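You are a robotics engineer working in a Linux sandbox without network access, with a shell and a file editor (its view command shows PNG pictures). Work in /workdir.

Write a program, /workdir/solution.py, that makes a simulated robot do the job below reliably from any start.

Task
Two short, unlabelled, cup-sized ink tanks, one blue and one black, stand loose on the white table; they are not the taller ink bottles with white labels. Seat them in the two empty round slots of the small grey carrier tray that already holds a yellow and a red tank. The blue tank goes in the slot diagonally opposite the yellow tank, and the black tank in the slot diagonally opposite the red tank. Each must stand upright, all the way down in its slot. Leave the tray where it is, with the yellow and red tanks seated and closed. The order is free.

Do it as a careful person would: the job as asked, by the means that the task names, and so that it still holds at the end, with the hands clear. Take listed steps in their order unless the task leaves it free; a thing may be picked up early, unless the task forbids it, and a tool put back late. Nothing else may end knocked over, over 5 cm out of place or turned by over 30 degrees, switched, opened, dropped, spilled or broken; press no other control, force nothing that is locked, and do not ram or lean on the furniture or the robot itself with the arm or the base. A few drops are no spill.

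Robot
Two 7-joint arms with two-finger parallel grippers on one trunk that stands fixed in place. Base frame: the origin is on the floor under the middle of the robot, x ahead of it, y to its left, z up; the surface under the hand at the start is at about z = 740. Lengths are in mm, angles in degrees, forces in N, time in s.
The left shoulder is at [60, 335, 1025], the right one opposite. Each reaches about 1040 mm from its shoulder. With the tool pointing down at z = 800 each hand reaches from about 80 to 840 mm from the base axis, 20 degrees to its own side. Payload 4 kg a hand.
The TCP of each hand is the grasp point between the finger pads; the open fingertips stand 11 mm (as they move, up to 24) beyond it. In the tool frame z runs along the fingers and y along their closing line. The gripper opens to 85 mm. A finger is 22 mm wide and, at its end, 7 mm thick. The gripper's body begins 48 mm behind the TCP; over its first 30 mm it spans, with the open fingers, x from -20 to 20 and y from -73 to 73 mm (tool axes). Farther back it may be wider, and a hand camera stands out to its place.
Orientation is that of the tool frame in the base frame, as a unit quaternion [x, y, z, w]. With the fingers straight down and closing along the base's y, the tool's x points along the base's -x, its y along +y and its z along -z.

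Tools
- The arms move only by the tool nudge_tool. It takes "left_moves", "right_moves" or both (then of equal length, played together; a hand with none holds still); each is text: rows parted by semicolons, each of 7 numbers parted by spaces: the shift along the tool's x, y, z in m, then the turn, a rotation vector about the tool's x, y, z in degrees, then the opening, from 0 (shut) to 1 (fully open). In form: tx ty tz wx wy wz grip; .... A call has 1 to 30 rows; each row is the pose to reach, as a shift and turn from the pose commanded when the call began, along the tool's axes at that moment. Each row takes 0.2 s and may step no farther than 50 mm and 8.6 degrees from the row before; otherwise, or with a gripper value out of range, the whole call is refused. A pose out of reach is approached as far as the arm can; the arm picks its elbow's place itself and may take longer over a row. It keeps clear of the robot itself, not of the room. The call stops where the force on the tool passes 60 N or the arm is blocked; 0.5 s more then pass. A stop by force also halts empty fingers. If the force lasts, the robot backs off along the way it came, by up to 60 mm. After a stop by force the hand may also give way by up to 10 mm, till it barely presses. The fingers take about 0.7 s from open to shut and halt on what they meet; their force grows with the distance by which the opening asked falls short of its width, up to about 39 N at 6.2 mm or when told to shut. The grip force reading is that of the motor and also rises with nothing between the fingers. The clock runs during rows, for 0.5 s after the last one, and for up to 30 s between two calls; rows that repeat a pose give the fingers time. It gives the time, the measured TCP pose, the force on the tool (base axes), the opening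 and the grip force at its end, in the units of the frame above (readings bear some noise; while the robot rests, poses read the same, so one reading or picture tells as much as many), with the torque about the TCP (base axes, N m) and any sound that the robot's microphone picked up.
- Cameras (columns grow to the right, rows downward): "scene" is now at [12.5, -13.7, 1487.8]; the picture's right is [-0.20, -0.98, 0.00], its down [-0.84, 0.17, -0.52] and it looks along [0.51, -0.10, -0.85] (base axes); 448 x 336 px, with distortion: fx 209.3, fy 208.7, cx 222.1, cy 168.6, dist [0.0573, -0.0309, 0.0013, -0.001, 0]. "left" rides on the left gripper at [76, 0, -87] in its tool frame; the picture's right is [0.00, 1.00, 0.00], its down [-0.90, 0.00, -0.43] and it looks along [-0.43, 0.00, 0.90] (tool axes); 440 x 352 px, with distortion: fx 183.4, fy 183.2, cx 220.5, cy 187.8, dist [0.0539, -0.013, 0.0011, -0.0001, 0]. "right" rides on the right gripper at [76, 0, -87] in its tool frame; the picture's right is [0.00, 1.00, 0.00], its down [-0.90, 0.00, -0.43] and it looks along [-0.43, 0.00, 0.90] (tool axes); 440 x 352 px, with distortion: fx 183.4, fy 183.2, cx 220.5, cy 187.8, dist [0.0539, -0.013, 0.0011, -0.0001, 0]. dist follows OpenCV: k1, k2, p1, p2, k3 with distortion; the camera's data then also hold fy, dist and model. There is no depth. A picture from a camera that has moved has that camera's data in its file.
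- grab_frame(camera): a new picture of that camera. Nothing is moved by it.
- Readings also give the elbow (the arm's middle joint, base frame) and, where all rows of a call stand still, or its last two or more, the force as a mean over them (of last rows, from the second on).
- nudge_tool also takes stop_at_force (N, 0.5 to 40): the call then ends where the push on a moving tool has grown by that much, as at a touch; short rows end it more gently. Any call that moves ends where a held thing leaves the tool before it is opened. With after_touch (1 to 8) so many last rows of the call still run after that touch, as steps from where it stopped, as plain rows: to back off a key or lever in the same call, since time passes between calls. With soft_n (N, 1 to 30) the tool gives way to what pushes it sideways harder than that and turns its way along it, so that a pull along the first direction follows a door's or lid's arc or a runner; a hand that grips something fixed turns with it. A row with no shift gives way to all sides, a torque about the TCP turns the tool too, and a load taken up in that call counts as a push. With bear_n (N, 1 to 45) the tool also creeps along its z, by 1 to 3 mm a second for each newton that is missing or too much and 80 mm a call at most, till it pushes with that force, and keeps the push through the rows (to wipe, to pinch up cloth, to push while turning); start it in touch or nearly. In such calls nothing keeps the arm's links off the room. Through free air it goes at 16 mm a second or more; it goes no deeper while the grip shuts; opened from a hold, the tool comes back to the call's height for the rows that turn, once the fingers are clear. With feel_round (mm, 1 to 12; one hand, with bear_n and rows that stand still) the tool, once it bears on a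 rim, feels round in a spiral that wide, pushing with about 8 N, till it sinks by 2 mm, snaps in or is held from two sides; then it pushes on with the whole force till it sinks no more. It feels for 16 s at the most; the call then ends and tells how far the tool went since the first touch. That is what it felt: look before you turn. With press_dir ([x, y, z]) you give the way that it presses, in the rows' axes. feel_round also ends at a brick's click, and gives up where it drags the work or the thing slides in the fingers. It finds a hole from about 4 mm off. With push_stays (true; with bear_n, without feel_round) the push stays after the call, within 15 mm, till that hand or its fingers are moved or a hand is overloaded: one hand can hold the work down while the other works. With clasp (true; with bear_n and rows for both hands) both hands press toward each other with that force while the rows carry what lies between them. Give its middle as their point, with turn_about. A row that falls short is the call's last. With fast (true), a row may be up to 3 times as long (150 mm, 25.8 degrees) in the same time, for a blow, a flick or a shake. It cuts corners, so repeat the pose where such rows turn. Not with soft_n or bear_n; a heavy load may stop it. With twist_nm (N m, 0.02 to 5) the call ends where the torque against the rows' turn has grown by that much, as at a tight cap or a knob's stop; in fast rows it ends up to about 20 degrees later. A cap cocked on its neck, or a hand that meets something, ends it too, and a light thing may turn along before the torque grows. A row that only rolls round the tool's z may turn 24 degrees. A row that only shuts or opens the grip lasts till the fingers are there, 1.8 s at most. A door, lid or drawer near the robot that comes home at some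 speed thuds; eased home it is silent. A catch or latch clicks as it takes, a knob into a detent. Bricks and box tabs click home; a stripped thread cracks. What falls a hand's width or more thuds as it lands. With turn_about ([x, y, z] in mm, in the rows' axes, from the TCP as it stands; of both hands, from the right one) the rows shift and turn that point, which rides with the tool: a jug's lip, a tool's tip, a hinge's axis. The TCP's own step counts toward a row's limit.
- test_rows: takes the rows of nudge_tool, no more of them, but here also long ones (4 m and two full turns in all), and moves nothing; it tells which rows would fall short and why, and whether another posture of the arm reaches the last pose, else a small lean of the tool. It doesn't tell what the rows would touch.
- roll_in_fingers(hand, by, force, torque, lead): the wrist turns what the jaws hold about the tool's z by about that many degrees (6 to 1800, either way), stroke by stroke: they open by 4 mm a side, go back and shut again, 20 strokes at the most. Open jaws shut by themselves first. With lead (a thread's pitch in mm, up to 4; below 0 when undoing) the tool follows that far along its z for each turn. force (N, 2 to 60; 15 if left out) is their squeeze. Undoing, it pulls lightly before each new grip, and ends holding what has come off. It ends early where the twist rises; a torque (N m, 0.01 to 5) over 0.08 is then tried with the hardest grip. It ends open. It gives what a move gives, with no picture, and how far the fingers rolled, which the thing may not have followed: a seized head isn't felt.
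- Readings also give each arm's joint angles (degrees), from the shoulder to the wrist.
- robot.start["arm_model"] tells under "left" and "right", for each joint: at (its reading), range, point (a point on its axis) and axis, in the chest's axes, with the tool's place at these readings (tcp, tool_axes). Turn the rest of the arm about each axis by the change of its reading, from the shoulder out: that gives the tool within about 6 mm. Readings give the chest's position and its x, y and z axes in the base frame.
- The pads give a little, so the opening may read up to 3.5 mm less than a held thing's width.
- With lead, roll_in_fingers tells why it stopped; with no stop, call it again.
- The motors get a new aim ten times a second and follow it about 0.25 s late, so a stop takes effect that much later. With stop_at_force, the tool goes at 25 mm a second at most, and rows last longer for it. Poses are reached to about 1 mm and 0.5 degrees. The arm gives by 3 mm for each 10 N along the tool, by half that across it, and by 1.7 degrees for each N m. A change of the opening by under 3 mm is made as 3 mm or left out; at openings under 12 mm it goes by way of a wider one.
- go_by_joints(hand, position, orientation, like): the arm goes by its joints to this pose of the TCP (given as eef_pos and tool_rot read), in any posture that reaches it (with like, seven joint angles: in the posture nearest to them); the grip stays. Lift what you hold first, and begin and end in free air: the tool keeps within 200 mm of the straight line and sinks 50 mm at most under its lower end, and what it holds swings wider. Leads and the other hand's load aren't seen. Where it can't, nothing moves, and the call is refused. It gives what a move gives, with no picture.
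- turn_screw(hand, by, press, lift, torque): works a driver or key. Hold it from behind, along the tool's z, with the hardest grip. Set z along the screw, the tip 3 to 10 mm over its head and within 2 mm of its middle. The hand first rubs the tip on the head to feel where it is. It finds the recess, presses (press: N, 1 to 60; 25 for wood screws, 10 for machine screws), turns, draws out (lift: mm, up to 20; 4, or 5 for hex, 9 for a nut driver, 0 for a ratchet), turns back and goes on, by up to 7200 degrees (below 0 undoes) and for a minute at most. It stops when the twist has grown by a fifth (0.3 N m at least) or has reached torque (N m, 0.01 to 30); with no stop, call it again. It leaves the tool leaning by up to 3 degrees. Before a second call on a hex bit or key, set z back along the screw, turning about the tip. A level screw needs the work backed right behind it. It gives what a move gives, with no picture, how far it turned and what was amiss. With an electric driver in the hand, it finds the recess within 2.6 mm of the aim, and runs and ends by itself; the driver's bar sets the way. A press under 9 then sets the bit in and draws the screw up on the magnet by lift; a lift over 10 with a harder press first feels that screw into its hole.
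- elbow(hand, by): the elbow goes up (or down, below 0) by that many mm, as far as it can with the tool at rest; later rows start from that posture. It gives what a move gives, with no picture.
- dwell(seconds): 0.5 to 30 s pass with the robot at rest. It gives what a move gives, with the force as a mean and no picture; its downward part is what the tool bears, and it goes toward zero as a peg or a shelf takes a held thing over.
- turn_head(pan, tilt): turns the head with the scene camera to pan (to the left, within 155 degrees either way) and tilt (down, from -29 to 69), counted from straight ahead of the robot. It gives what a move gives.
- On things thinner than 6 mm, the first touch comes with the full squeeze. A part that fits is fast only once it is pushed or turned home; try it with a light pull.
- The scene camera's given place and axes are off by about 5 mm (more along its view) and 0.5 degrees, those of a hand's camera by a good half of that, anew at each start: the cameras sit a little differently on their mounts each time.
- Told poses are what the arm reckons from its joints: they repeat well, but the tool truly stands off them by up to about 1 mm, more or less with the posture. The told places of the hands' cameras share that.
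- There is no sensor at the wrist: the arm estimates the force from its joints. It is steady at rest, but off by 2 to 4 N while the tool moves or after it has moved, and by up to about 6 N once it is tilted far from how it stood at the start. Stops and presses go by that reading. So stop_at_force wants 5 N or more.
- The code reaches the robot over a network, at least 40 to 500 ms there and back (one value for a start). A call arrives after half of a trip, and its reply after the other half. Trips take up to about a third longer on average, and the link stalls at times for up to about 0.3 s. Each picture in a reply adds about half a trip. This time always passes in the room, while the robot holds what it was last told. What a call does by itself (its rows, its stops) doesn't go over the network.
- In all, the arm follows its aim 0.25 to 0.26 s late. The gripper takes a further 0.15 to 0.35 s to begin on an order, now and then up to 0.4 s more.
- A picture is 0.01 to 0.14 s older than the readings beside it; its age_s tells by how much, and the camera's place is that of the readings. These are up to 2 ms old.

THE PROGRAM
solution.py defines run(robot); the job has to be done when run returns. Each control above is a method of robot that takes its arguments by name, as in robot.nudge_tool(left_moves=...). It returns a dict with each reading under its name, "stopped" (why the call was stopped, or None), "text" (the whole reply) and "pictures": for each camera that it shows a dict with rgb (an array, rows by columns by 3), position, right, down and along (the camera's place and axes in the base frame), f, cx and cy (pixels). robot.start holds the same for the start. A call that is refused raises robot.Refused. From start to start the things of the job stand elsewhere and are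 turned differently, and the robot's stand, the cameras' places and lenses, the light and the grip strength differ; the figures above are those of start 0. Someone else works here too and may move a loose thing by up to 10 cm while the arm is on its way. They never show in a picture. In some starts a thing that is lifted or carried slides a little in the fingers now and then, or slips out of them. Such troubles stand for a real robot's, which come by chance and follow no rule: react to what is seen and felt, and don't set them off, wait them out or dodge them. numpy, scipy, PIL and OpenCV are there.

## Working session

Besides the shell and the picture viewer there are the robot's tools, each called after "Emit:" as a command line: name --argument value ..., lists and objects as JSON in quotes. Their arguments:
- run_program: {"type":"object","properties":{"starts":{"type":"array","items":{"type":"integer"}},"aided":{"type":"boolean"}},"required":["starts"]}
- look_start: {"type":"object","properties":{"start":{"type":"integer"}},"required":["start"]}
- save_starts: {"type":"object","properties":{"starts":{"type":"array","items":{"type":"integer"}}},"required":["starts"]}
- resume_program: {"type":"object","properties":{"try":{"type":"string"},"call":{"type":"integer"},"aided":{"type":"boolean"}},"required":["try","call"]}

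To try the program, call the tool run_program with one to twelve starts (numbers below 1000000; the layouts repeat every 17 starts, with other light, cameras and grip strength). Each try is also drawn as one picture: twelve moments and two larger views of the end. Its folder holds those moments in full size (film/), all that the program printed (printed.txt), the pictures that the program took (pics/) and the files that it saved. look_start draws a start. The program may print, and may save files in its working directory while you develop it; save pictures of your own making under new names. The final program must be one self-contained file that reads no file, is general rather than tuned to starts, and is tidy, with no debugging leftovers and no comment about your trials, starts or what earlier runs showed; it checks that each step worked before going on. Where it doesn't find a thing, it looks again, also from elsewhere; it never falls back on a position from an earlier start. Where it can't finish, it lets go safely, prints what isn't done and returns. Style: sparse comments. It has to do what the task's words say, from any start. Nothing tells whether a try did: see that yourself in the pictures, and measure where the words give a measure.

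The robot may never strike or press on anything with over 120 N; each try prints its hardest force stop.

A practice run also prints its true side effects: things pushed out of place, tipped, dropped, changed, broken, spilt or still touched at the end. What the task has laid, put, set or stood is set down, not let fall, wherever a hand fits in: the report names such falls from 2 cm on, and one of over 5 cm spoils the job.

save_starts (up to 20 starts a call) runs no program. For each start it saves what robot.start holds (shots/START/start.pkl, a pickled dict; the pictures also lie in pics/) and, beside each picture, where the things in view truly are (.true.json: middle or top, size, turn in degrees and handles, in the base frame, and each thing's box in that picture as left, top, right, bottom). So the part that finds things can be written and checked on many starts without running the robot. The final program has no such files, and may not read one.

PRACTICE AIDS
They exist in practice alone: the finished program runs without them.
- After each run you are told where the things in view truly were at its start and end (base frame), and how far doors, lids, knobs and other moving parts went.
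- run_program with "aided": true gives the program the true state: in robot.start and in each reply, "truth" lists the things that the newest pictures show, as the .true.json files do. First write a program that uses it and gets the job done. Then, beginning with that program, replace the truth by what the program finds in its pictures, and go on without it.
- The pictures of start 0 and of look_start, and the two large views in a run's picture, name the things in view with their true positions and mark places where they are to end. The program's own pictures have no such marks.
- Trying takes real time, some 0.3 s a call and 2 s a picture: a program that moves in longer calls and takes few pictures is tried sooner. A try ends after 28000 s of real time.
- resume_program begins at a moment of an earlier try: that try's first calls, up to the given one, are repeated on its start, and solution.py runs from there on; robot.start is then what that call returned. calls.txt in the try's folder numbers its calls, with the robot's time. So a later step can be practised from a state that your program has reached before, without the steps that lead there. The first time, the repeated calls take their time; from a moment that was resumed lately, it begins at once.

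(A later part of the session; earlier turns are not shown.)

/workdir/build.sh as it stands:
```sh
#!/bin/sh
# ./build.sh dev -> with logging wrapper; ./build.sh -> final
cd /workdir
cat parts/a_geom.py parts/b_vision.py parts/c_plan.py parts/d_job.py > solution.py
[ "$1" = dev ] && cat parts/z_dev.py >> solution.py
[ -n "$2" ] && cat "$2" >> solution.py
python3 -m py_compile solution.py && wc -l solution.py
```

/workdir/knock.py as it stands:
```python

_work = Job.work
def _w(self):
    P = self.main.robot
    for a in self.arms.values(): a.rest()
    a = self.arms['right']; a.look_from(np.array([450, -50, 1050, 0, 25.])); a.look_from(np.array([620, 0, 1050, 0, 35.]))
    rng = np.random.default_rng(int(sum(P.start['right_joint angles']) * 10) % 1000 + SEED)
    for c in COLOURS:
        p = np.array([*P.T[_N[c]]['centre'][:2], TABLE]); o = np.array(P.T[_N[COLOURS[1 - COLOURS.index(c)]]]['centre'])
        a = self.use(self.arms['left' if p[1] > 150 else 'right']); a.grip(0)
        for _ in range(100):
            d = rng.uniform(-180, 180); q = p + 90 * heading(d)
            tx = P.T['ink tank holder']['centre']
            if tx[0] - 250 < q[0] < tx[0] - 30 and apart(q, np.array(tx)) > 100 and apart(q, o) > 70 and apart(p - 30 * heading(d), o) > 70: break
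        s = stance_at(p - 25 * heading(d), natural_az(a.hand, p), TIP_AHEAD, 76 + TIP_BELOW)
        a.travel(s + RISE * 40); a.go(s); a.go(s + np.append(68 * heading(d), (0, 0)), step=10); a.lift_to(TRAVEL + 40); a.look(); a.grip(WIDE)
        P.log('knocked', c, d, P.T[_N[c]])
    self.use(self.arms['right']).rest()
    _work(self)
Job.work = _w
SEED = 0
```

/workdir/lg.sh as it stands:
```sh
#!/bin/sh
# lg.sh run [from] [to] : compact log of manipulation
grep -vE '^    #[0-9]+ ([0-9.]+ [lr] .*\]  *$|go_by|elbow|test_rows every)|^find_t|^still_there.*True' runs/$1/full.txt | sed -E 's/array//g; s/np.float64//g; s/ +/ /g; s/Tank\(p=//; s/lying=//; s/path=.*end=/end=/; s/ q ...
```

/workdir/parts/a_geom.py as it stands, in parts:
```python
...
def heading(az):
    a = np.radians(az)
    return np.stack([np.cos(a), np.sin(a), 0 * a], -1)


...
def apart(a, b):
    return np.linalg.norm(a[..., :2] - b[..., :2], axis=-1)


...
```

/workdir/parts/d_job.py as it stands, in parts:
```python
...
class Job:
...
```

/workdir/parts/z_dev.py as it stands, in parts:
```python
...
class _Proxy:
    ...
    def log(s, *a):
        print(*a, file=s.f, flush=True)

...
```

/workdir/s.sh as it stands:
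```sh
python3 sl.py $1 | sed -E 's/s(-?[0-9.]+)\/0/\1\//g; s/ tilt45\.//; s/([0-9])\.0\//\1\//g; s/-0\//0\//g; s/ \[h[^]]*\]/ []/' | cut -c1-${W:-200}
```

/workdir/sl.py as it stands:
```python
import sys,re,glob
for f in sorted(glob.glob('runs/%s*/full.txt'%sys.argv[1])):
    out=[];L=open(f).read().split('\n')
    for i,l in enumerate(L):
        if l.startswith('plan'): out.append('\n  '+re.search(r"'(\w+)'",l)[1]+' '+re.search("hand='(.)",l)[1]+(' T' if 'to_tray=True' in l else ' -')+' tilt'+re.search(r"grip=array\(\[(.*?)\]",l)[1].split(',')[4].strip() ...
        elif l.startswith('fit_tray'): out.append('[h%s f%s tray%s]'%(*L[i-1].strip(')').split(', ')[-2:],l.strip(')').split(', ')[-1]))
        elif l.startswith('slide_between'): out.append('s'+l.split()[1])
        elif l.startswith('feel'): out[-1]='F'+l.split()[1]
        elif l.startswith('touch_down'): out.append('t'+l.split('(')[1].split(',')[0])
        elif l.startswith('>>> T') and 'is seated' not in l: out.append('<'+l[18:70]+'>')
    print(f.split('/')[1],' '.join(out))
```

```bash
cd /workdir; ./s.sh 026; cat > e20.py <<'E'
import glob,re,numpy as np
n=0
for f in sorted(glob.glob('runs/0*/full.txt')):
    first={};picked=set();mv={}
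    for l in open(f):
        if l.startswith('plan'): pl=re.search(r"'(\w+)'",l)[1]
        m=re.search(r" w (\S+) ",l)
        if m and 30<float(m[1])<46 and 'pl' in dir(): picked.add(pl)
        if 'knocked' in l: break
        if ' pic ' in l:
            for c,p in re.findall(r"\('(\w+)', \[(.*?)\]",l):
                p=np.array(p.split(','),float); first.setdefault(c,p)
                if c not in picked and np.linalg.norm(p-first[c])>4: mv[c]=(first[c],p)
    n+=1
    if mv: print(f,mv)
print(n)
E
python3 e20.py
```

```text
026_start60 
  blue r T 0/.91 1.5/.70 -0.5/.80 -0.5/.87 -0.5/.85 0/.93 0/.88 t791.8 [] 0.5/.94 0/.99 0/.95 0/.95 0/.96 t794.9 F-0.9 F-0.9 
  black r T 
  black r T 0/.92 0/.89 0/.94 0/.81 0/.72 t792.2 [] 0/.97 0/.98 0/.95 0/.97 0/.96 t795.4 F-0.9 F-1.1 F-0.9 F-0.9
026_start61 
  blue r T 0/.92 0/.86 0/.83 0/.74 0/.70 0/.83 -0.5/.79 0/.85 0/.83 t792.2 [] 0/.92 0/.98 0/.95 0.5/.94 0/.95 t794.9 F-0.2 F-0.2 
  black r T 0/.97 0/.94 0/.92 0/.93 0/.92 t792.6 [] 0/.95 0/.97 0/.95 0/.95 0/.95 t795.5 F-0.2 F-0.3 F-0.1 F-0.3
026_start62 
  blue r T 0/.90 0/.91 0/.94 0/.85 0/.86 0/.78 0/.77 t792.1 [] 0/.95 0/.97 0/.96 0/.92 0/.95 t795.3 F-0.4 F-0.2 
  black r T 0/.96 0/.94 0/.93 0/.94 0/.96 t792.0 [] 0/.95 0/.97 0/.98 0/.93 0/.94 t795.2 F-0.3 F0.0 F-0.5 F-0.2
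026_start63 
  blue r T 0/.95 0/.89 0/.90 0/.84 0/.87 t792.0 [] 0/.95 0/.98 0/.94 0.5/.94 0.5/.95 t795.1 F-0.8 F-0.7 
  black r T 0/.93 0/.86 0/.95 0/.96 0/.93 t792.5 [] 0/.93 0/.98 0/.96 0/.97 0/.96 t795.6 F-1.0 F-0.8 F-0.8 F-0.8
026_start64 
  black r - 0/.98 0.5/.92 0/.96 t792.1 
  blue r T 0/.97 0/.86 0/.81 0/.77 0/.76 0/.73 t792.0 [] 0/.93 0/.98 0/.95 0/.94 0/.94 t795.3 F-1.1 F-1.1 
  black r T 0/.97 0/.80 0/.79 0/.79 0/.79 t791.9 [] 0/.94 0/.96 0/.95 0/.92 0/.94 t795.0 F-1.0 F-0.8 F-1.0 F-0.8
026_start65 
  blue r T 0/.90 0.5/.90 0/.94 0/.80 0/.79 0/.74 0/.75 t796.7 [] 0/.93 0/.97 0/.94 0/.92 0/.92 t803.4 t805.9 t802.9 F-0.7 F-0.6 
  black r T 0/.92 2.5/.65 -0.5/.73 0/.78 0/.80 t794.8 [] 0/.96 0/.96 0/.95 0/.94 0/.92 t798.0 F-0.5 F-0.8 F-0.7 F-0.3
026_start66 
  blue r T 21.5/.30 <the tank slipped> t822.7 
  blue r T 0/.88 0/.81 0/.77 0/.89 0/.83 -0.5/.72 -0.5/.77 -0.5/.80 0/.84 t792.8 [] 0/.95 0/.99 0/.95 0.5/.96 0.5/.96 t796.2 F-1.7 F-1.3 
  black r T 0/.93 0/.83 0/.90 t791.8 [] 0/.94 0/.98 0/.96 0/.93 0/.96 t795.2 F-1.9 F-1.4 F-1.7 F-1.1
026_start67 
  blue r T 0/.90 0/.87 -0.5/.89 -0.5/.89 -0.5/.90 0/.93 0/.91 t791.9 [] 0.5/.94 0/.98 0/.95 0.5/.95 0.5/.93 t795.0 F-0.7 F-0.7 
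  black r T 
  black r T 0/.86 0/.77 0/.76 t792.0 [] 0/.96 0/.96 0/.96 0/.94 0/.95 t795.0 F-0.7 F-0.6 F-0.9 F-0.7
026_start68 
  blue r T 0/.93 0/.94 0/.94 0/.86 0/.86 0/.85 t792.5 [] 0/.94 0/.97 0/.95 0/.91 0/.94 t795.5 F-0.2 F-0.4 
  black r T 0/.97 0/.73 0/.77 t792.6 [] 0/.91 0/.96 0/.95 0/.93 0/.93 t795.5 F-0.4 F-0.4 F-0.7 F-0.2
026_start69 
  black r - 0/.97 0/.79 0/.70 t791.4 
  blue r T 0/.88 0/.69 0/.82 0/.84 0/.82 0/.85 t791.2 [] 0/.94 0/.97 0/.95 0.5/.92 0/.95 t794.7 F0.3 F1.2 
  black r T 0/.96 0/.76 0/.73 t791.0 [] 0/.95 0/.96 0/.95 0/.92 0/.95 t794.3 F0.6 F1.3 F0.2 F1.1
026_start70 
  blue r T 0/.94 0/.79 -0.5/.78 t791.8 [] 0/.94 0/.97 0/.93 0/.91 0/.93 t794.9 F-0.7 F-0.6 
  black r T 0/.88 0/.66 0/.88 0/.89 0/.90 t792.7 [] 0.5/.92 0/.96 0/.94 0/.91 0/.92 t795.6 F-0.6 F-0.6 F-0.5 F-0.7
026_start71 
  blue r T 21.5/.33 <the tank slipped> t822.5 
  blue r T 0/.96 0/.85 0/.85 t792.9 [] 0/.94 0/.97 0/.94 0/.93 0.5/.93 t796.0 F-0.2 F-0.2 
  black r T 21.5/.30 <the tank slipped> t822.3 
  black r T 0/.97 0.5/.95 0/.94 -0.5/.78 0/.75 0/.70 t792.5 [] 1/.81 0/.98 0/.96 0/.95 0/.93 t796.3 F-0.3 F-0.2 F-0.4 F-0.3
runs/015_start0/full.txt {'blue': (array([578.,  43., 782.]), array([634.,  65., 764.]))}
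runs/016_start1/full.txt {'blue': (array([543., 117., 782.]), array([538., 177., 759.]))}
runs/016_start12/full.txt {'blue': (array([654.,  20., 782.]), array([689.,  67., 782.]))}
runs/016_start14/full.txt {'blue': (array([616., 147., 782.]), array([646., 200., 759.]))}
runs/016_start7/full.txt {'blue': (array([667., 258., 782.]), array([612., 275., 759.]))}
runs/017_start1/full.txt {'blue': (array([543., 117., 782.]), array([542., 176., 759.]))}
runs/017_start12/full.txt {'blue': (array([654.,  20., 782.]), array([674.,  73., 759.]))}
runs/017_start4/full.txt {'blue': (array([531.,  -9., 782.]), array([574., -47., 759.]))}
runs/017_start9/full.txt {'blue': (array([591., 126., 782.]), array([641., 153., 759.]))}
runs/019_start9/full.txt {'blue': (array([591., 126., 782.]), array([641., 152., 759.]))}
runs/020_start2/full.txt {'blue': (array([677., -65., 782.]), array([ 663., -122.,  759.]))}
runs/020_start5/full.txt {'blue': (array([794., 245., 782.]), array([737., 250., 760.]))}
runs/020_start9/full.txt {'blue': (array([591., 126., 782.]), array([643., 156., 759.]))}
109
```

```bash
cd /workdir; cat > moved.py <<'E'

_plan = Job.plan
def _p(self, colour, to_tray):
    P = self.main.robot
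    if not getattr(self, 'did' + colour, 0):
        setattr(self, 'did' + colour, 1)
        rng = np.random.default_rng(int(abs(sum(P.start['right_joint angles'])) * 10) + len(colour))
        for _ in range(50):
            q = self.tanks[colour].p + rng.choice([12, 25, 50, 100]) * heading(rng.uniform(0, 360))
            if self.tray.p[0] - 280 < q[0] < self.tray.p[0] - 50 and apart(q, self.tray.p) > 100 and all(apart(q, t.p) > 70 for c, t in self.tanks.items() if c != colour): break
        P.log('>>> believed', colour, self.tanks[colour].p, q); self.tanks[colour].p = q
    return _plan(self, colour, to_tray)
Job.plan = _p
E
./build.sh dev moved.py
```

```text
1305 solution.py
```

Emit:
run_program --starts '[72,73,74,76]' --aided true

```text
start 72: the program ran to its end; ended at 420 s after 236 calls; force stops 0; side effects: none; picture: runs/027_start72/film.png
truly, at the start (base frame, mm): sealed cyan ink tank middle [531.0, -9.0, 782.0], turned -131.0 degrees; cyan tank seat top [773.0, -22.0, 743.0], turned -90.0 degrees; sealed black ink tank middle [573.0, 61.0, 782.0], turned 136.0 degrees; black tank seat top [728.0, -22.0, 743.0], turned -90.0 degrees; funnel middle [775.0, -265.0, 769.0], turned -70.0 degrees; ink tube middle [776.0, 148.0, 821.0]; yellow tank stopper middle [727.0, 22.0, 825.0], turned -90.0 degrees; waste ink beaker middle [770.0, -465.0, 778.0], turned -90.0 degrees; yellow ink tank middle [727.0, 22.0, 782.0], turned -90.0 degrees
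truly, at the end (base frame, mm): sealed cyan ink tank middle [773.0, -22.0, 785.0], turned -175.0 degrees; cyan tank seat top [773.0, -22.0, 743.0], turned -90.0 degrees; sealed black ink tank middle [728.0, -21.0, 785.0], turned 178.0 degrees; black tank seat top [728.0, -22.0, 743.0], turned -90.0 degrees; spray bottle trigger middle [755.0, 637.0, 965.0], turned to -0.0 degrees (shut 0.0, open 20.0); spray bottle middle [755.0, 600.0, 875.0], turned -90.0 degrees; waste ink beaker middle [770.0, -465.0, 778.0], turned -90.0 degrees; index card middle [650.0, 700.0, 740.0], turned -5.0 degrees
truly, parts that move: spray bottle trigger turns from 0 (shut) to 20 (open) degrees: -0 at the start, -0 to -0 on the way, -0 at the end; control panel turns from 0 (shut) to 72 (open) degrees: 57 at the start, 57 to 57 on the way, 57 at the end; output tray slides from 0 (shut) to 160 (open) mm: 160 at the start, 160 to 160 on the way, 160 at the end; computer power button slides from 0 (shut) to 2 (open) mm: -0 at the start, -0 to -0 on the way, -0 at the end; mouse button slides from 0 (shut) to 1 (open) mm: -0 at the start, -0 to -0 on the way, -0 at the end
99s Trying again: the blue tank has been moved
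213s Trying again: the black tank has been moved
277s Trying again: the tank slipped
409s The blue tank is seated.
409s The black tank is seated.

start 73: the program ran to its end; ended at 424 s after 250 calls; force stops 0; side effects: none; picture: runs/027_start73/film.png
truly, at the start (base frame, mm): sealed cyan ink tank middle [794.0, 245.0, 782.0], turned 66.0 degrees; cyan tank seat top [872.0, -72.0, 743.0], turned -90.0 degrees; sealed black ink tank middle [748.0, -106.0, 782.0], turned -35.0 degrees; black tank seat top [827.0, -72.0, 743.0], turned -90.0 degrees; yellow tank stopper middle [827.0, -28.0, 825.0], turned -90.0 degrees; air filter middle [839.0, -38.0, 830.0], turned -90.0 degrees; air filter middle [861.0, -38.0, 830.0], turned -90.0 degrees; yellow ink tank middle [827.0, -28.0, 782.0], turned -90.0 degrees; magenta tank stopper middle [873.0, -28.0, 825.0], turned -90.0 degrees; ink tank holder middle [850.0, -50.0, 746.0], turned -90.0 degrees; magenta ink tank middle [873.0, -28.0, 782.0], turned -90.0 degrees
truly, at the end (base frame, mm): sealed cyan ink tank middle [873.0, -72.0, 785.0], turned 89.0 degrees; cyan tank seat top [873.0, -72.0, 743.0], turned -90.0 degrees; sealed black ink tank middle [828.0, -72.0, 785.0], turned -84.0 degrees; black tank seat top [828.0, -72.0, 743.0], turned -90.0 degrees
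truly, parts that move: mouse button slides from 0 (shut) to 1 (open) mm: -0 at the start, -0 to -0 on the way, -0 at the end; computer power button slides from 0 (shut) to 2 (open) mm: -0 at the start, -0 to -0 on the way, -0 at the end; escape key slides from 0 (shut) to 2 (open) mm: -0 at the start, -0 to -0 on the way, -0 at the end; control panel turns from 0 (shut) to 72 (open) degrees: 57 at the start, 57 to 57 on the way, 57 at the end; output tray slides from 0 (shut) to 160 (open) mm: 160 at the start, 160 to 160 on the way, 160 at the end; scan key slides from 0 (shut) to 1 (open) mm: -0 at the start, -0 to -0 on the way, -0 at the end; power key slides from 0 (shut) to 1 (open) mm: -0 at the start, -0 to -0 on the way, -0 at the end; stop key slides from 0 (shut) to 1 (open) mm: -0 at the start, -0 to -0 on the way, -0 at the end
73s Trying again: the black tank has been moved
182s Trying again: the blue tank has been moved
423s The blue tank is seated.
423s The black tank is seated.

start 74: the program ran to its end; ended at 505 s after 300 calls; force stops 0; side effects: none; picture: runs/027_start74/film.png
truly, at the start (base frame, mm): sealed cyan ink tank middle [682.0, 395.0, 782.0], turned 177.0 degrees; cyan tank seat top [873.0, 28.0, 743.0], turned -90.0 degrees; sealed black ink tank middle [757.0, -26.0, 782.0], turned -139.0 degrees; black tank seat top [828.0, 28.0, 743.0], turned -90.0 degrees
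truly, at the end (base frame, mm): sealed cyan ink tank middle [873.0, 28.0, 785.0], turned 104.0 degrees; cyan tank seat top [873.0, 28.0, 743.0], turned -90.0 degrees; sealed black ink tank middle [828.0, 28.0, 785.0], turned 177.0 degrees; black tank seat top [828.0, 28.0, 743.0], turned -90.0 degrees
truly, parts that move: mouse button slides from 0 (shut) to 1 (open) mm: -0 at the start, -0 to -0 on the way, -0 at the end; computer power button slides from 0 (shut) to 2 (open) mm: -0 at the start, -0 to -0 on the way, -0 at the end; spray bottle trigger turns from 0 (shut) to 20 (open) degrees: -0 at the start, -0 to -0 on the way, -0 at the end; control panel turns from 0 (shut) to 72 (open) degrees: 57 at the start, 57 to 57 on the way, 57 at the end; output tray slides from 0 (shut) to 160 (open) mm: 160 at the start, 160 to 160 on the way, 160 at the end; scan key slides from 0 (shut) to 1 (open) mm: -0 at the start, -0 to -0 on the way, -0 at the end; start key slides from 0 (shut) to 1 (open) mm: -0 at the start, -0 to -0 on the way, -0 at the end; stop key slides from 0 (shut) to 1 (open) mm: -0 at the start, -0 to -0 on the way, -0 at the end
89s Trying again: the black tank has been moved
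207s Trying again: the blue tank has been moved
504s The blue tank is seated.
504s The black tank is seated.

start 76: the program ran to its end; ended at 420 s after 248 calls; force stops 0; side effects: none; picture: runs/027_start76/film.png
truly, at the start (base frame, mm): sealed cyan ink tank middle [474.0, 114.0, 782.0], turned -33.0 degrees; cyan tank seat top [772.0, -72.0, 743.0], turned -90.0 degrees; sealed black ink tank middle [649.0, -351.0, 782.0], turned 146.0 degrees; black tank seat top [727.0, -72.0, 743.0], turned -90.0 degrees; ink tube middle [776.0, 98.0, 821.0]; yellow ink tank middle [727.0, -28.0, 782.0], turned -90.0 degrees; funnel middle [775.0, -315.0, 769.0], turned -70.0 degrees; magenta ink tank middle [773.0, -28.0, 782.0], turned -90.0 degrees; stop key middle [913.0, 200.0, 858.0], slid to -0.0 (shut 0.0, open 1.0)
truly, at the end (base frame, mm): sealed cyan ink tank middle [773.0, -72.0, 785.0], turned 4.0 degrees; cyan tank seat top [773.0, -72.0, 743.0], turned -90.0 degrees; sealed black ink tank middle [728.0, -72.0, 785.0], turned 102.0 degrees; black tank seat top [728.0, -72.0, 743.0], turned -90.0 degrees; spray bottle trigger middle [755.0, 587.0, 965.0], turned to -0.0 degrees (shut 0.0, open 20.0); spray bottle middle [755.0, 550.0, 875.0], turned -90.0 degrees; index card middle [650.0, 650.0, 740.0], turned -5.0 degrees; waste ink beaker middle [770.0, -515.0, 778.0], turned -90.0 degrees; funnel middle [775.0, -315.0, 769.0], turned -70.0 degrees
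truly, parts that move: stop key slides from 0 (shut) to 1 (open) mm: -0 at the start, -0 to -0 on the way, -0 at the end; spray bottle trigger turns from 0 (shut) to 20 (open) degrees: -0 at the start, -0 to -0 on the way, -0 at the end; control panel turns from 0 (shut) to 72 (open) degrees: 57 at the start, 57 to 57 on the way, 57 at the end; output tray slides from 0 (shut) to 160 (open) mm: 160 at the start, 160 to 160 on the way, 160 at the end; computer power button slides from 0 (shut) to 2 (open) mm: -0 at the start, -0 to -0 on the way, -0 at the end; mouse button slides from 0 (shut) to 1 (open) mm: -0 at the start, -0 to -0 on the way, -0 at the end
102s Trying again: the blue tank has been moved
276s Trying again: the black tank has been moved
419s The blue tank is seated.
419s The black tank is seated.
```

```bash
cd /workdir; sed -i 's/^SEED = 0/SEED = 3/' knock.py; ./build.sh dev knock.py
```

```text
1313 solution.py
```

Emit:
run_program --starts '[0,3,8,11,14]' --aided true

```text
start 0: the program ran to its end; ended at 543 s after 285 calls; force stops 0; side effects: none; picture: runs/028_start0/film.png
truly, at the start (base frame, mm): sealed cyan ink tank middle [578.0, 43.0, 782.0], turned 93.0 degrees; cyan tank seat top [772.0, -72.0, 743.0], turned -90.0 degrees; sealed black ink tank middle [564.0, -167.0, 782.0], turned 131.0 degrees; black tank seat top [727.0, -72.0, 743.0], turned -90.0 degrees; funnel middle [775.0, -315.0, 769.0], turned -70.0 degrees; yellow ink tank middle [727.0, -28.0, 782.0], turned -90.0 degrees; magenta tank stopper middle [773.0, -28.0, 825.0], turned -90.0 degrees; ink tube middle [776.0, 98.0, 821.0]; magenta ink tank middle [773.0, -28.0, 782.0], turned -90.0 degrees; ink tank holder middle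 [750.0, -50.0, 746.0], turned -90.0 degrees
truly, at the end (base frame, mm): sealed cyan ink tank middle [773.0, -71.0, 785.0], turned 176.0 degrees; cyan tank seat top [773.0, -72.0, 743.0], turned -90.0 degrees; sealed black ink tank middle [728.0, -72.0, 785.0], turned -87.0 degrees; black tank seat top [728.0, -72.0, 743.0], turned -90.0 degrees; spray bottle trigger middle [755.0, 587.0, 965.0], turned to -0.0 degrees (shut 0.0, open 20.0); spray bottle middle [755.0, 550.0, 875.0], turned -90.0 degrees; index card middle [650.0, 650.0, 740.0], turned -5.0 degrees; waste ink beaker middle [770.0, -515.0, 778.0], turned -90.0 degrees; funnel middle [775.0, -315.0, 769.0], turned -70.0 degrees
truly, parts that move: spray bottle trigger turns from 0 (shut) to 20 (open) degrees: -0 at the start, -0 to -0 on the way, -0 at the end; control panel turns from 0 (shut) to 72 (open) degrees: 57 at the start, 57 to 57 on the way, 57 at the end; start key slides from 0 (shut) to 1 (open) mm: -0 at the start, -0 to -0 on the way, -0 at the end; feed key slides from 0 (shut) to 1 (open) mm: -0 at the start, -0 to -0 on the way, -0 at the end; stop key slides from 0 (shut) to 1 (open) mm: -0 at the start, -0 to -0 on the way, -0 at the end; ink key slides from 0 (shut) to 1 (open) mm: -0 at the start, -0 to -0 on the way, -0 at the end; mouse button slides from 0 (shut) to 1 (open) mm: -0 at the start, -0 to -0 on the way, -0 at the end; output tray slides from 0 (shut) to 160 (open) mm: 160 at the start, 160 to 160 on the way, 160 at the end
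527s The blue tank is seated.
527s The black tank is seated.

start 3: the program ran to its end; ended at 420 s after 227 calls; force stops 0; side effects: none; picture: runs/028_start3/film.png
truly, at the start (base frame, mm): sealed cyan ink tank middle [599.0, -82.0, 782.0], turned -86.0 degrees; cyan tank seat top [773.0, -22.0, 743.0], turned -90.0 degrees; sealed black ink tank middle [690.0, -334.0, 782.0], turned -67.0 degrees; black tank seat top [728.0, -22.0, 743.0], turned -90.0 degrees; yellow tank stopper middle [727.0, 22.0, 825.0], turned -90.0 degrees; air filter middle [739.0, 12.0, 830.0], turned -90.0 degrees; air filter middle [761.0, 12.0, 830.0], turned -90.0 degrees; yellow ink tank middle [727.0, 22.0, 782.0], turned -90.0 degrees; magenta tank stopper middle [773.0, 22.0, 825.0], turned -90.0 degrees; ink tube middle [776.0, 148.0, 821.0]; magenta ink tank middle [773.0, 22.0, 782.0], turned -90.0 degrees; funnel middle [775.0, -265.0, 769.0], turned -70.0 degrees; ink tank holder middle [750.0, 0.0, 746.0], turned -90.0 degrees
truly, at the end (base frame, mm): sealed cyan ink tank middle [773.0, -22.0, 785.0], turned -72.0 degrees; cyan tank seat top [773.0, -22.0, 743.0], turned -90.0 degrees; sealed black ink tank middle [728.0, -22.0, 785.0], turned 90.0 degrees; black tank seat top [728.0, -22.0, 743.0], turned -90.0 degrees; spray bottle trigger middle [755.0, 637.0, 965.0], turned to -0.0 degrees (shut 0.0, open 20.0); spray bottle middle [755.0, 600.0, 875.0], turned -90.0 degrees; waste ink beaker middle [770.0, -465.0, 778.0], turned -90.0 degrees; index card middle [650.0, 700.0, 740.0], turned -5.0 degrees
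truly, parts that move: spray bottle trigger turns from 0 (shut) to 20 (open) degrees: -0 at the start, -0 to -0 on the way, -0 at the end; start key slides from 0 (shut) to 1 (open) mm: -0 at the start, -0 to -0 on the way, -0 at the end; feed key slides from 0 (shut) to 1 (open) mm: -0 at the start, -0 to -0 on the way, -0 at the end; mouse button slides from 0 (shut) to 1 (open) mm: -0 at the start, -0 to -0 on the way, -0 at the end; control panel turns from 0 (shut) to 72 (open) degrees: 57 at the start, 57 to 57 on the way, 57 at the end; output tray slides from 0 (shut) to 160 (open) mm: 160 at the start, 160 to 160 on the way, 160 at the end; computer power button slides from 0 (shut) to 2 (open) mm: -0 at the start, -0 to -0 on the way, -0 at the end
419s The blue tank is seated.
419s The black tank is seated.

start 8: the program ran to its end; ended at 1036 s after 563 calls; force stops 0; side effects: none; picture: runs/028_start8/film.png
truly, at the start (base frame, mm): sealed cyan ink tank middle [474.0, 114.0, 782.0], turned -33.0 degrees; cyan tank seat top [772.0, -72.0, 743.0], turned -90.0 degrees; sealed black ink tank middle [649.0, -351.0, 782.0], turned 146.0 degrees; black tank seat top [727.0, -72.0, 743.0], turned -90.0 degrees; yellow tank stopper middle [727.0, -28.0, 825.0], turned -90.0 degrees; air filter middle [739.0, -38.0, 830.0], turned -90.0 degrees; ink tube middle [776.0, 98.0, 821.0]; air filter middle [761.0, -38.0, 830.0], turned -90.0 degrees; yellow ink tank middle [727.0, -28.0, 782.0], turned -90.0 degrees; magenta tank stopper middle [773.0, -28.0, 825.0], turned -90.0 degrees; magenta ink tank middle [773.0, -28.0, 782.0], turned -90.0 degrees
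truly, at the end (base frame, mm): sealed cyan ink tank middle [773.0, -73.0, 785.0], turned -2.0 degrees; cyan tank seat top [773.0, -72.0, 743.0], turned -90.0 degrees; sealed black ink tank middle [728.0, -73.0, 785.0], turned -1.0 degrees; black tank seat top [728.0, -72.0, 743.0], turned -90.0 degrees; spray bottle trigger middle [755.0, 587.0, 965.0], turned to -0.0 degrees (shut 0.0, open 20.0); spray bottle middle [755.0, 550.0, 875.0], turned -90.0 degrees; index card middle [650.0, 650.0, 740.0], turned -5.0 degrees; waste ink beaker middle [770.0, -515.0, 778.0], turned -90.0 degrees; funnel middle [775.0, -315.0, 769.0], turned -70.0 degrees
truly, parts that move: spray bottle trigger turns from 0 (shut) to 20 (open) degrees: -0 at the start, -0 to -0 on the way, -0 at the end; control panel turns from 0 (shut) to 72 (open) degrees: 57 at the start, 57 to 57 on the way, 57 at the end; start key slides from 0 (shut) to 1 (open) mm: -0 at the start, -0 to -0 on the way, -0 at the end; feed key slides from 0 (shut) to 1 (open) mm: -0 at the start, -0 to -0 on the way, -0 at the end; clean key slides from 0 (shut) to 1 (open) mm: -0 at the start, -0 to -0 on the way, -0 at the end; output tray slides from 0 (shut) to 160 (open) mm: 160 at the start, 160 to 160 on the way, 160 at the end; computer power button slides from 0 (shut) to 2 (open) mm: -0 at the start, -0 to -0 on the way, -0 at the end; mouse button slides from 0 (shut) to 1 (open) mm: -0 at the start, -0 to -0 on the way, -0 at the end
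370s Trying again: the right hand met something
535s Trying again: the tank slipped
596s Trying again: the tank slipped
657s Trying again: the tank slipped
740s Trying again: the tank slipped
789s Trying again: the tank slipped
858s Trying again: the tank slipped
1024s The blue tank is seated.
1024s The black tank is seated.

start 11: the program ran to its end; ended at 550 s after 310 calls; force stops 0; side effects: none; picture: runs/028_start11/film.png
truly, at the start (base frame, mm): sealed cyan ink tank middle [623.0, 115.0, 782.0], turned 17.0 degrees; cyan tank seat top [873.0, -72.0, 743.0], turned -90.0 degrees; sealed black ink tank middle [630.0, -277.0, 782.0], turned -90.0 degrees; black tank seat top [828.0, -72.0, 743.0], turned -90.0 degrees; yellow tank stopper middle [827.0, -28.0, 825.0], turned -90.0 degrees; air filter middle [839.0, -38.0, 830.0], turned -90.0 degrees; ink tube middle [876.0, 98.0, 821.0]; yellow ink tank middle [827.0, -28.0, 782.0], turned -90.0 degrees; air filter middle [861.0, -38.0, 830.0], turned -90.0 degrees; magenta tank stopper middle [873.0, -28.0, 825.0], turned -90.0 degrees; magenta ink tank middle [873.0, -28.0, 782.0], turned -90.0 degrees; ink tank holder middle [850.0, -50.0, 746.0], turned -90.0 degrees
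truly, at the end (base frame, mm): sealed cyan ink tank middle [873.0, -72.0, 785.0], turned 45.0 degrees; cyan tank seat top [873.0, -72.0, 743.0], turned -90.0 degrees; sealed black ink tank middle [827.0, -72.0, 785.0], turned -1.0 degrees; black tank seat top [828.0, -72.0, 743.0], turned -90.0 degrees
truly, parts that move: start key slides from 0 (shut) to 1 (open) mm: -0 at the start, -0 to -0 on the way, -0 at the end; stop key slides from 0 (shut) to 1 (open) mm: -0 at the start, -0 to -0 on the way, -0 at the end; feed key slides from 0 (shut) to 1 (open) mm: -0 at the start, -0 to -0 on the way, -0 at the end; ink key slides from 0 (shut) to 1 (open) mm: -0 at the start, -0 to -0 on the way, -0 at the end; spray bottle trigger turns from 0 (shut) to 20 (open) degrees: -0 at the start, -0 to -0 on the way, -0 at the end; mouse button slides from 0 (shut) to 1 (open) mm: -0 at the start, -0 to -0 on the way, -0 at the end; computer power button slides from 0 (shut) to 2 (open) mm: -0 at the start, -0 to -0 on the way, -0 at the end; control panel turns from 0 (shut) to 72 (open) degrees: 57 at the start, 57 to 57 on the way, 57 at the end
397s Trying again: the tank slipped
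549s The blue tank is seated.
549s The black tank is seated.

start 14: the program ran to its end; ended at 420 s after 224 calls; force stops 0; side effects: none; picture: runs/028_start14/film.png
truly, at the start (base frame, mm): sealed cyan ink tank middle [616.0, 147.0, 782.0], turned 138.0 degrees; cyan tank seat top [873.0, -22.0, 743.0], turned -90.0 degrees; sealed black ink tank middle [652.0, -284.0, 782.0], turned -140.0 degrees; black tank seat top [828.0, -22.0, 743.0], turned -90.0 degrees; yellow tank stopper middle [827.0, 22.0, 825.0], turned -90.0 degrees; ink tube middle [876.0, 148.0, 821.0]; yellow ink tank middle [827.0, 22.0, 782.0], turned -90.0 degrees
truly, at the end (base frame, mm): sealed cyan ink tank middle [873.0, -22.0, 785.0], turned 116.0 degrees; sealed black ink tank middle [828.0, -22.0, 785.0], turned -98.0 degrees; black tank seat top [828.0, -22.0, 743.0], turned -90.0 degrees
truly, parts that move: start key slides from 0 (shut) to 1 (open) mm: -0 at the start, -0 to -0 on the way, -0 at the end; stop key slides from 0 (shut) to 1 (open) mm: -0 at the start, -0 to -0 on the way, -0 at the end; feed key slides from 0 (shut) to 1 (open) mm: -0 at the start, -0 to -0 on the way, -0 at the end; ink key slides from 0 (shut) to 1 (open) mm: -0 at the start, -0 to -0 on the way, -0 at the end; control panel turns from 0 (shut) to 72 (open) degrees: 57 at the start, 57 to 57 on the way, 57 at the end; mouse button slides from 0 (shut) to 1 (open) mm: -0 at the start, -0 to -0 on the way, -0 at the end; computer power button slides from 0 (shut) to 2 (open) mm: -0 at the start, -0 to -0 on the way, -0 at the end; output tray slides from 0 (shut) to 160 (open) mm: 160 at the start, 160 to 160 on the way, 160 at the end
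418s The blue tank is seated.
418s The black tank is seated.
```

```bash
cd /workdir; ./s.sh 028_start8; ./s.sh 028_start11; grep -n 'met something' -B14 runs/028_start8/full.txt | sed -E 's/array//g; s/np.float64//g; s/ +/ /g; s/path=.*end=/end=/; s/[][(),]//g' | cut -c1-170
```

```text
028_start8 
  blue l - tilt-25. t781.9 
  blue r T 0/.87 0/.81 0/.83 0/.81 0/.84 0/.85 0/.86 t792.3 [] 0/.95 0/.97 0/.94 0.5/.94 0.5/.95 t795.2 F-0.7 F-0.6 
  black r - tilt-25. <the right hand met something> 
  black r - tilt-25. t782.4 
  black r T 
  black r T 21.5/.30 <the tank slipped> t823.1 
  black r T 0/.95 0/.94 -3/.03 <the tank slipped> t822.6 
  black r T 0.5/.91 -0.5/.87 0/.84 13/.17 <the tank slipped> t823.1 
  black r T 21.5/.24 <the tank slipped> t822.6 
  black r T -0.5/.08 <the tank slipped> t822.1 
  black r T -0.5/.16 <the tank slipped> t822.3 
  black r T 0/.96 0/.82 0/.81 0/.72 0/.72 t792.1 [] 0/.96 4/.91 -0.5/.95 0/.96 0/.96 t799.6 t802.4 t799.5 F-0.7 F-0.5 F-0.7 F-0.5
028_start11 
  blue r T 
  blue r T 0/.91 0/.89 0/.92 0/.93 2.5/.48 0/.95 0/.94 t793.3 [] 0/.93 0/.97 0/.93 0/.91 0/.94 t796.9 F-0.3 F0.2 
  black r - tilt20. t772.7 
  black r - tilt-25. t790.4 
  black r T 0/.94 0/.75 0.5/.07 <the tank slipped> t823.6 
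  black r T 0/.98 0/.76 0/.74 t792.6 [] 0/.96 0/.98 -0.5/.96 0/.96 0/.95 t799.6 t802.3 t800.1 F-0.7 F0.1 F-0.8 F-0.6
226- #188 349.7 r 3  659.9 -412.2 875.  F -0.7 -0.2 0.5 w 85.3 q  -31 62 -36 48 -172 -84 108 e  376 -524 1223 
227- #189 351.4 r 5  660.2 -412.2 874.6 F  0.1 -0.6 0.9 w 85.3 q  -31 63 -37 48 -171 -84 108 e  376 -526 1221 
228- #190 elbow r  660.2 -412.2 874.8 q  -30 62 -35 48 -172 -84 108
229- #191 354.2 r 3  659.5 -411.3 874.8 F  0.7 0.5 -0.9 w 85.3 q  -32 63 -39 48 -169 -84 107 e  375 -531 1219 
230- #192 elbow r  659.5 -411.1 875.  q  -30 62 -33 48 -174 -84 109
231- #193 356.8 r 3  659.4 -412.5 874.9 F  0.4 -0.1 0.2 w 85.3 q  -30 62 -35 48 -173 -84 108 e  376 -524 1224 
232- #194 pic 41 'blue' 773.0 -73.0 785.0 -2.0 0 'black' 660.0 -410.0 761.0 -167.0 91
233-still_there 'black' np.True_
234- #195 358.9 r 2  659.4 -412.4 874.8 F 0.5 0.1 0.  w 64.0 q  -30 62 -35 48 -173 -84 108 e  376 -524 1224 
235- #196 364.6 r 25  659.9 -412.4 769.1 F -0.4 0.6 0.8 w 64.0 q  -36 75 -54 52 -151 -76 101 e  383 -575 1137 
236- #197 366.6 r 2  660.1 -412.1 769.9 F -0.2 1.3 0.9 w 42.0 q  -36 75 -54 52 -151 -76 101 e  383 -575 1138 
237- #198 pic 42 'blue' 773.0 -73.0 785.0 -2.0 0 'black' 660.0 -410.0 761.0 -167.0 91
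238- #199 368.5 r 4  660.3 -411.4 800.2 F -0.1 1.1 -0.7 w 42.0 q  -36 73 -55 52 -152 -79 100 e  379 -572 1155 
239- #200 370.2 r 7  646.8 -419.5 801.9 F 1. 1.5 1.1 w 0.0 q  -32 64 -50 65 -138 -71 101 e  376 -534 1213 stopped in row 6 right hand: the held thing left the tool; the c
240:>>> Trying again: the right hand met something
```

```bash
cd /workdir; W=150 ./lg.sh 028_start11 | grep -v slide_b | sed -n 3,24p; grep -oE ' w (39|40|41|38)\.[0-9]' runs/028_start11/full.txt | uniq | head -5; cat > e21.py <<'E'
import glob,re,sys
for f in sorted(glob.glob('runs/02[4-9]*/full.txt')+glob.glob('runs/03*/full.txt')):
    l=[l for l in open(f) if ' pic ' in l][-1]
    o=[(c,round(abs((float(y)+45)%90-45))) for c,p,y in re.findall(r"\('(\w+)', \[(.*?)\], (\S+),",l)]
    if max(x[1] for x in o)>20: print(f.split('/')[1],o)
E
python3 e21.py
```

```text
knocked blue 25.260303543048906 {name: sealed cyan ink tank centre: 673 142 782 size: 41 41 83 yaw: 24 tilt: 0 foot_top_z: 740 823}
 #23 pic 3 blue 673 142 782 24 0 black 688 -281 759 -94 91
knocked black -5.568407370983124 {name: sealed black ink tank centre: 688 -281 759 size: 41 41 83 yaw: -94 tilt: 91 foot_top_z: 737 782}
calibrate 850.  -49.7 741.1 0.3 -1.6 -1.1 -2.5 -0.5 0.1 -0.1 1
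locate blue 673.3 142.5 740.  yaw=10.622011290279907 False half=19.164719786031597
plan blue Planhand=right grip=660.8 131.8 792.  40.6 45.  end= 807.7 -150.1 792.  50.3 45.  to_tray=True
locate blue 673.  142.6 740.  yaw=17.852864082370786 False half=19.09462430603924
locate blue 672.9 142.2 740.  yaw=21.69052652400856 False half=18.891754797340777
plan blue Planhand=right grip=659.7 132.3 792.  36.7 45.  end= 807.7 -150.1 792.  50.3 45.  to_tray=True
locate blue 673.2 142.5 740.  yaw=11.836260930304093 False half=19.21154318810822
locate blue 673.  142.1 740.  yaw=21.95223822240419 False half=18.819772687040494
 #82 pic 21 blue 673 142 781 24 0 black 688 -281 759 -94 91
 #84 pic 22 blue 673 142 811 24 0 black 688 -281 759 -94 91
 #86 pic 23 blue 668 80 811 27 0 black 688 -281 759 -94 91
 #88 pic 24 blue 663 18 811 29 0 black 688 -281 759 -94 91
 #90 pic 25 blue 657 -44 811 31 0 black 688 -281 759 -94 91
 #92 pic 26 blue 712 -74 810 41 1 black 688 -281 759 -94 91
 #94 pic 27 blue 766 -105 810 43 1 black 688 -281 759 -94 91
 #96 pic 28 blue 819 -136 810 45 1 black 688 -281 759 -94 91
 #99 178.2 r 22  808.9 -150.3 793.3 F 1.5 0.4 0.9 w 38.8 e  434 -392 1207 TOUCH 20
touch_down 793.3 expected 792.3
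 #100 pic 29 blue 820 -136 782 46 0 black 688 -281 759 -94 91
 w 40.0
 w 39.6
 w 38.8
 w 39.6
 w 39.2
024_start52 [('blue', 33), ('black', 17)]
024_start54 [('blue', 6), ('black', 25)]
024_start58 [('blue', 24), ('black', 9)]
024_start59 [('blue', 7), ('black', 30)]
025_start57 [('blue', 21), ('black', 10)]
026_start66 [('blue', 2), ('black', 24)]
028_start11 [('blue', 44), ('black', 3)]
028_start14 [('blue', 27), ('black', 8)]
```

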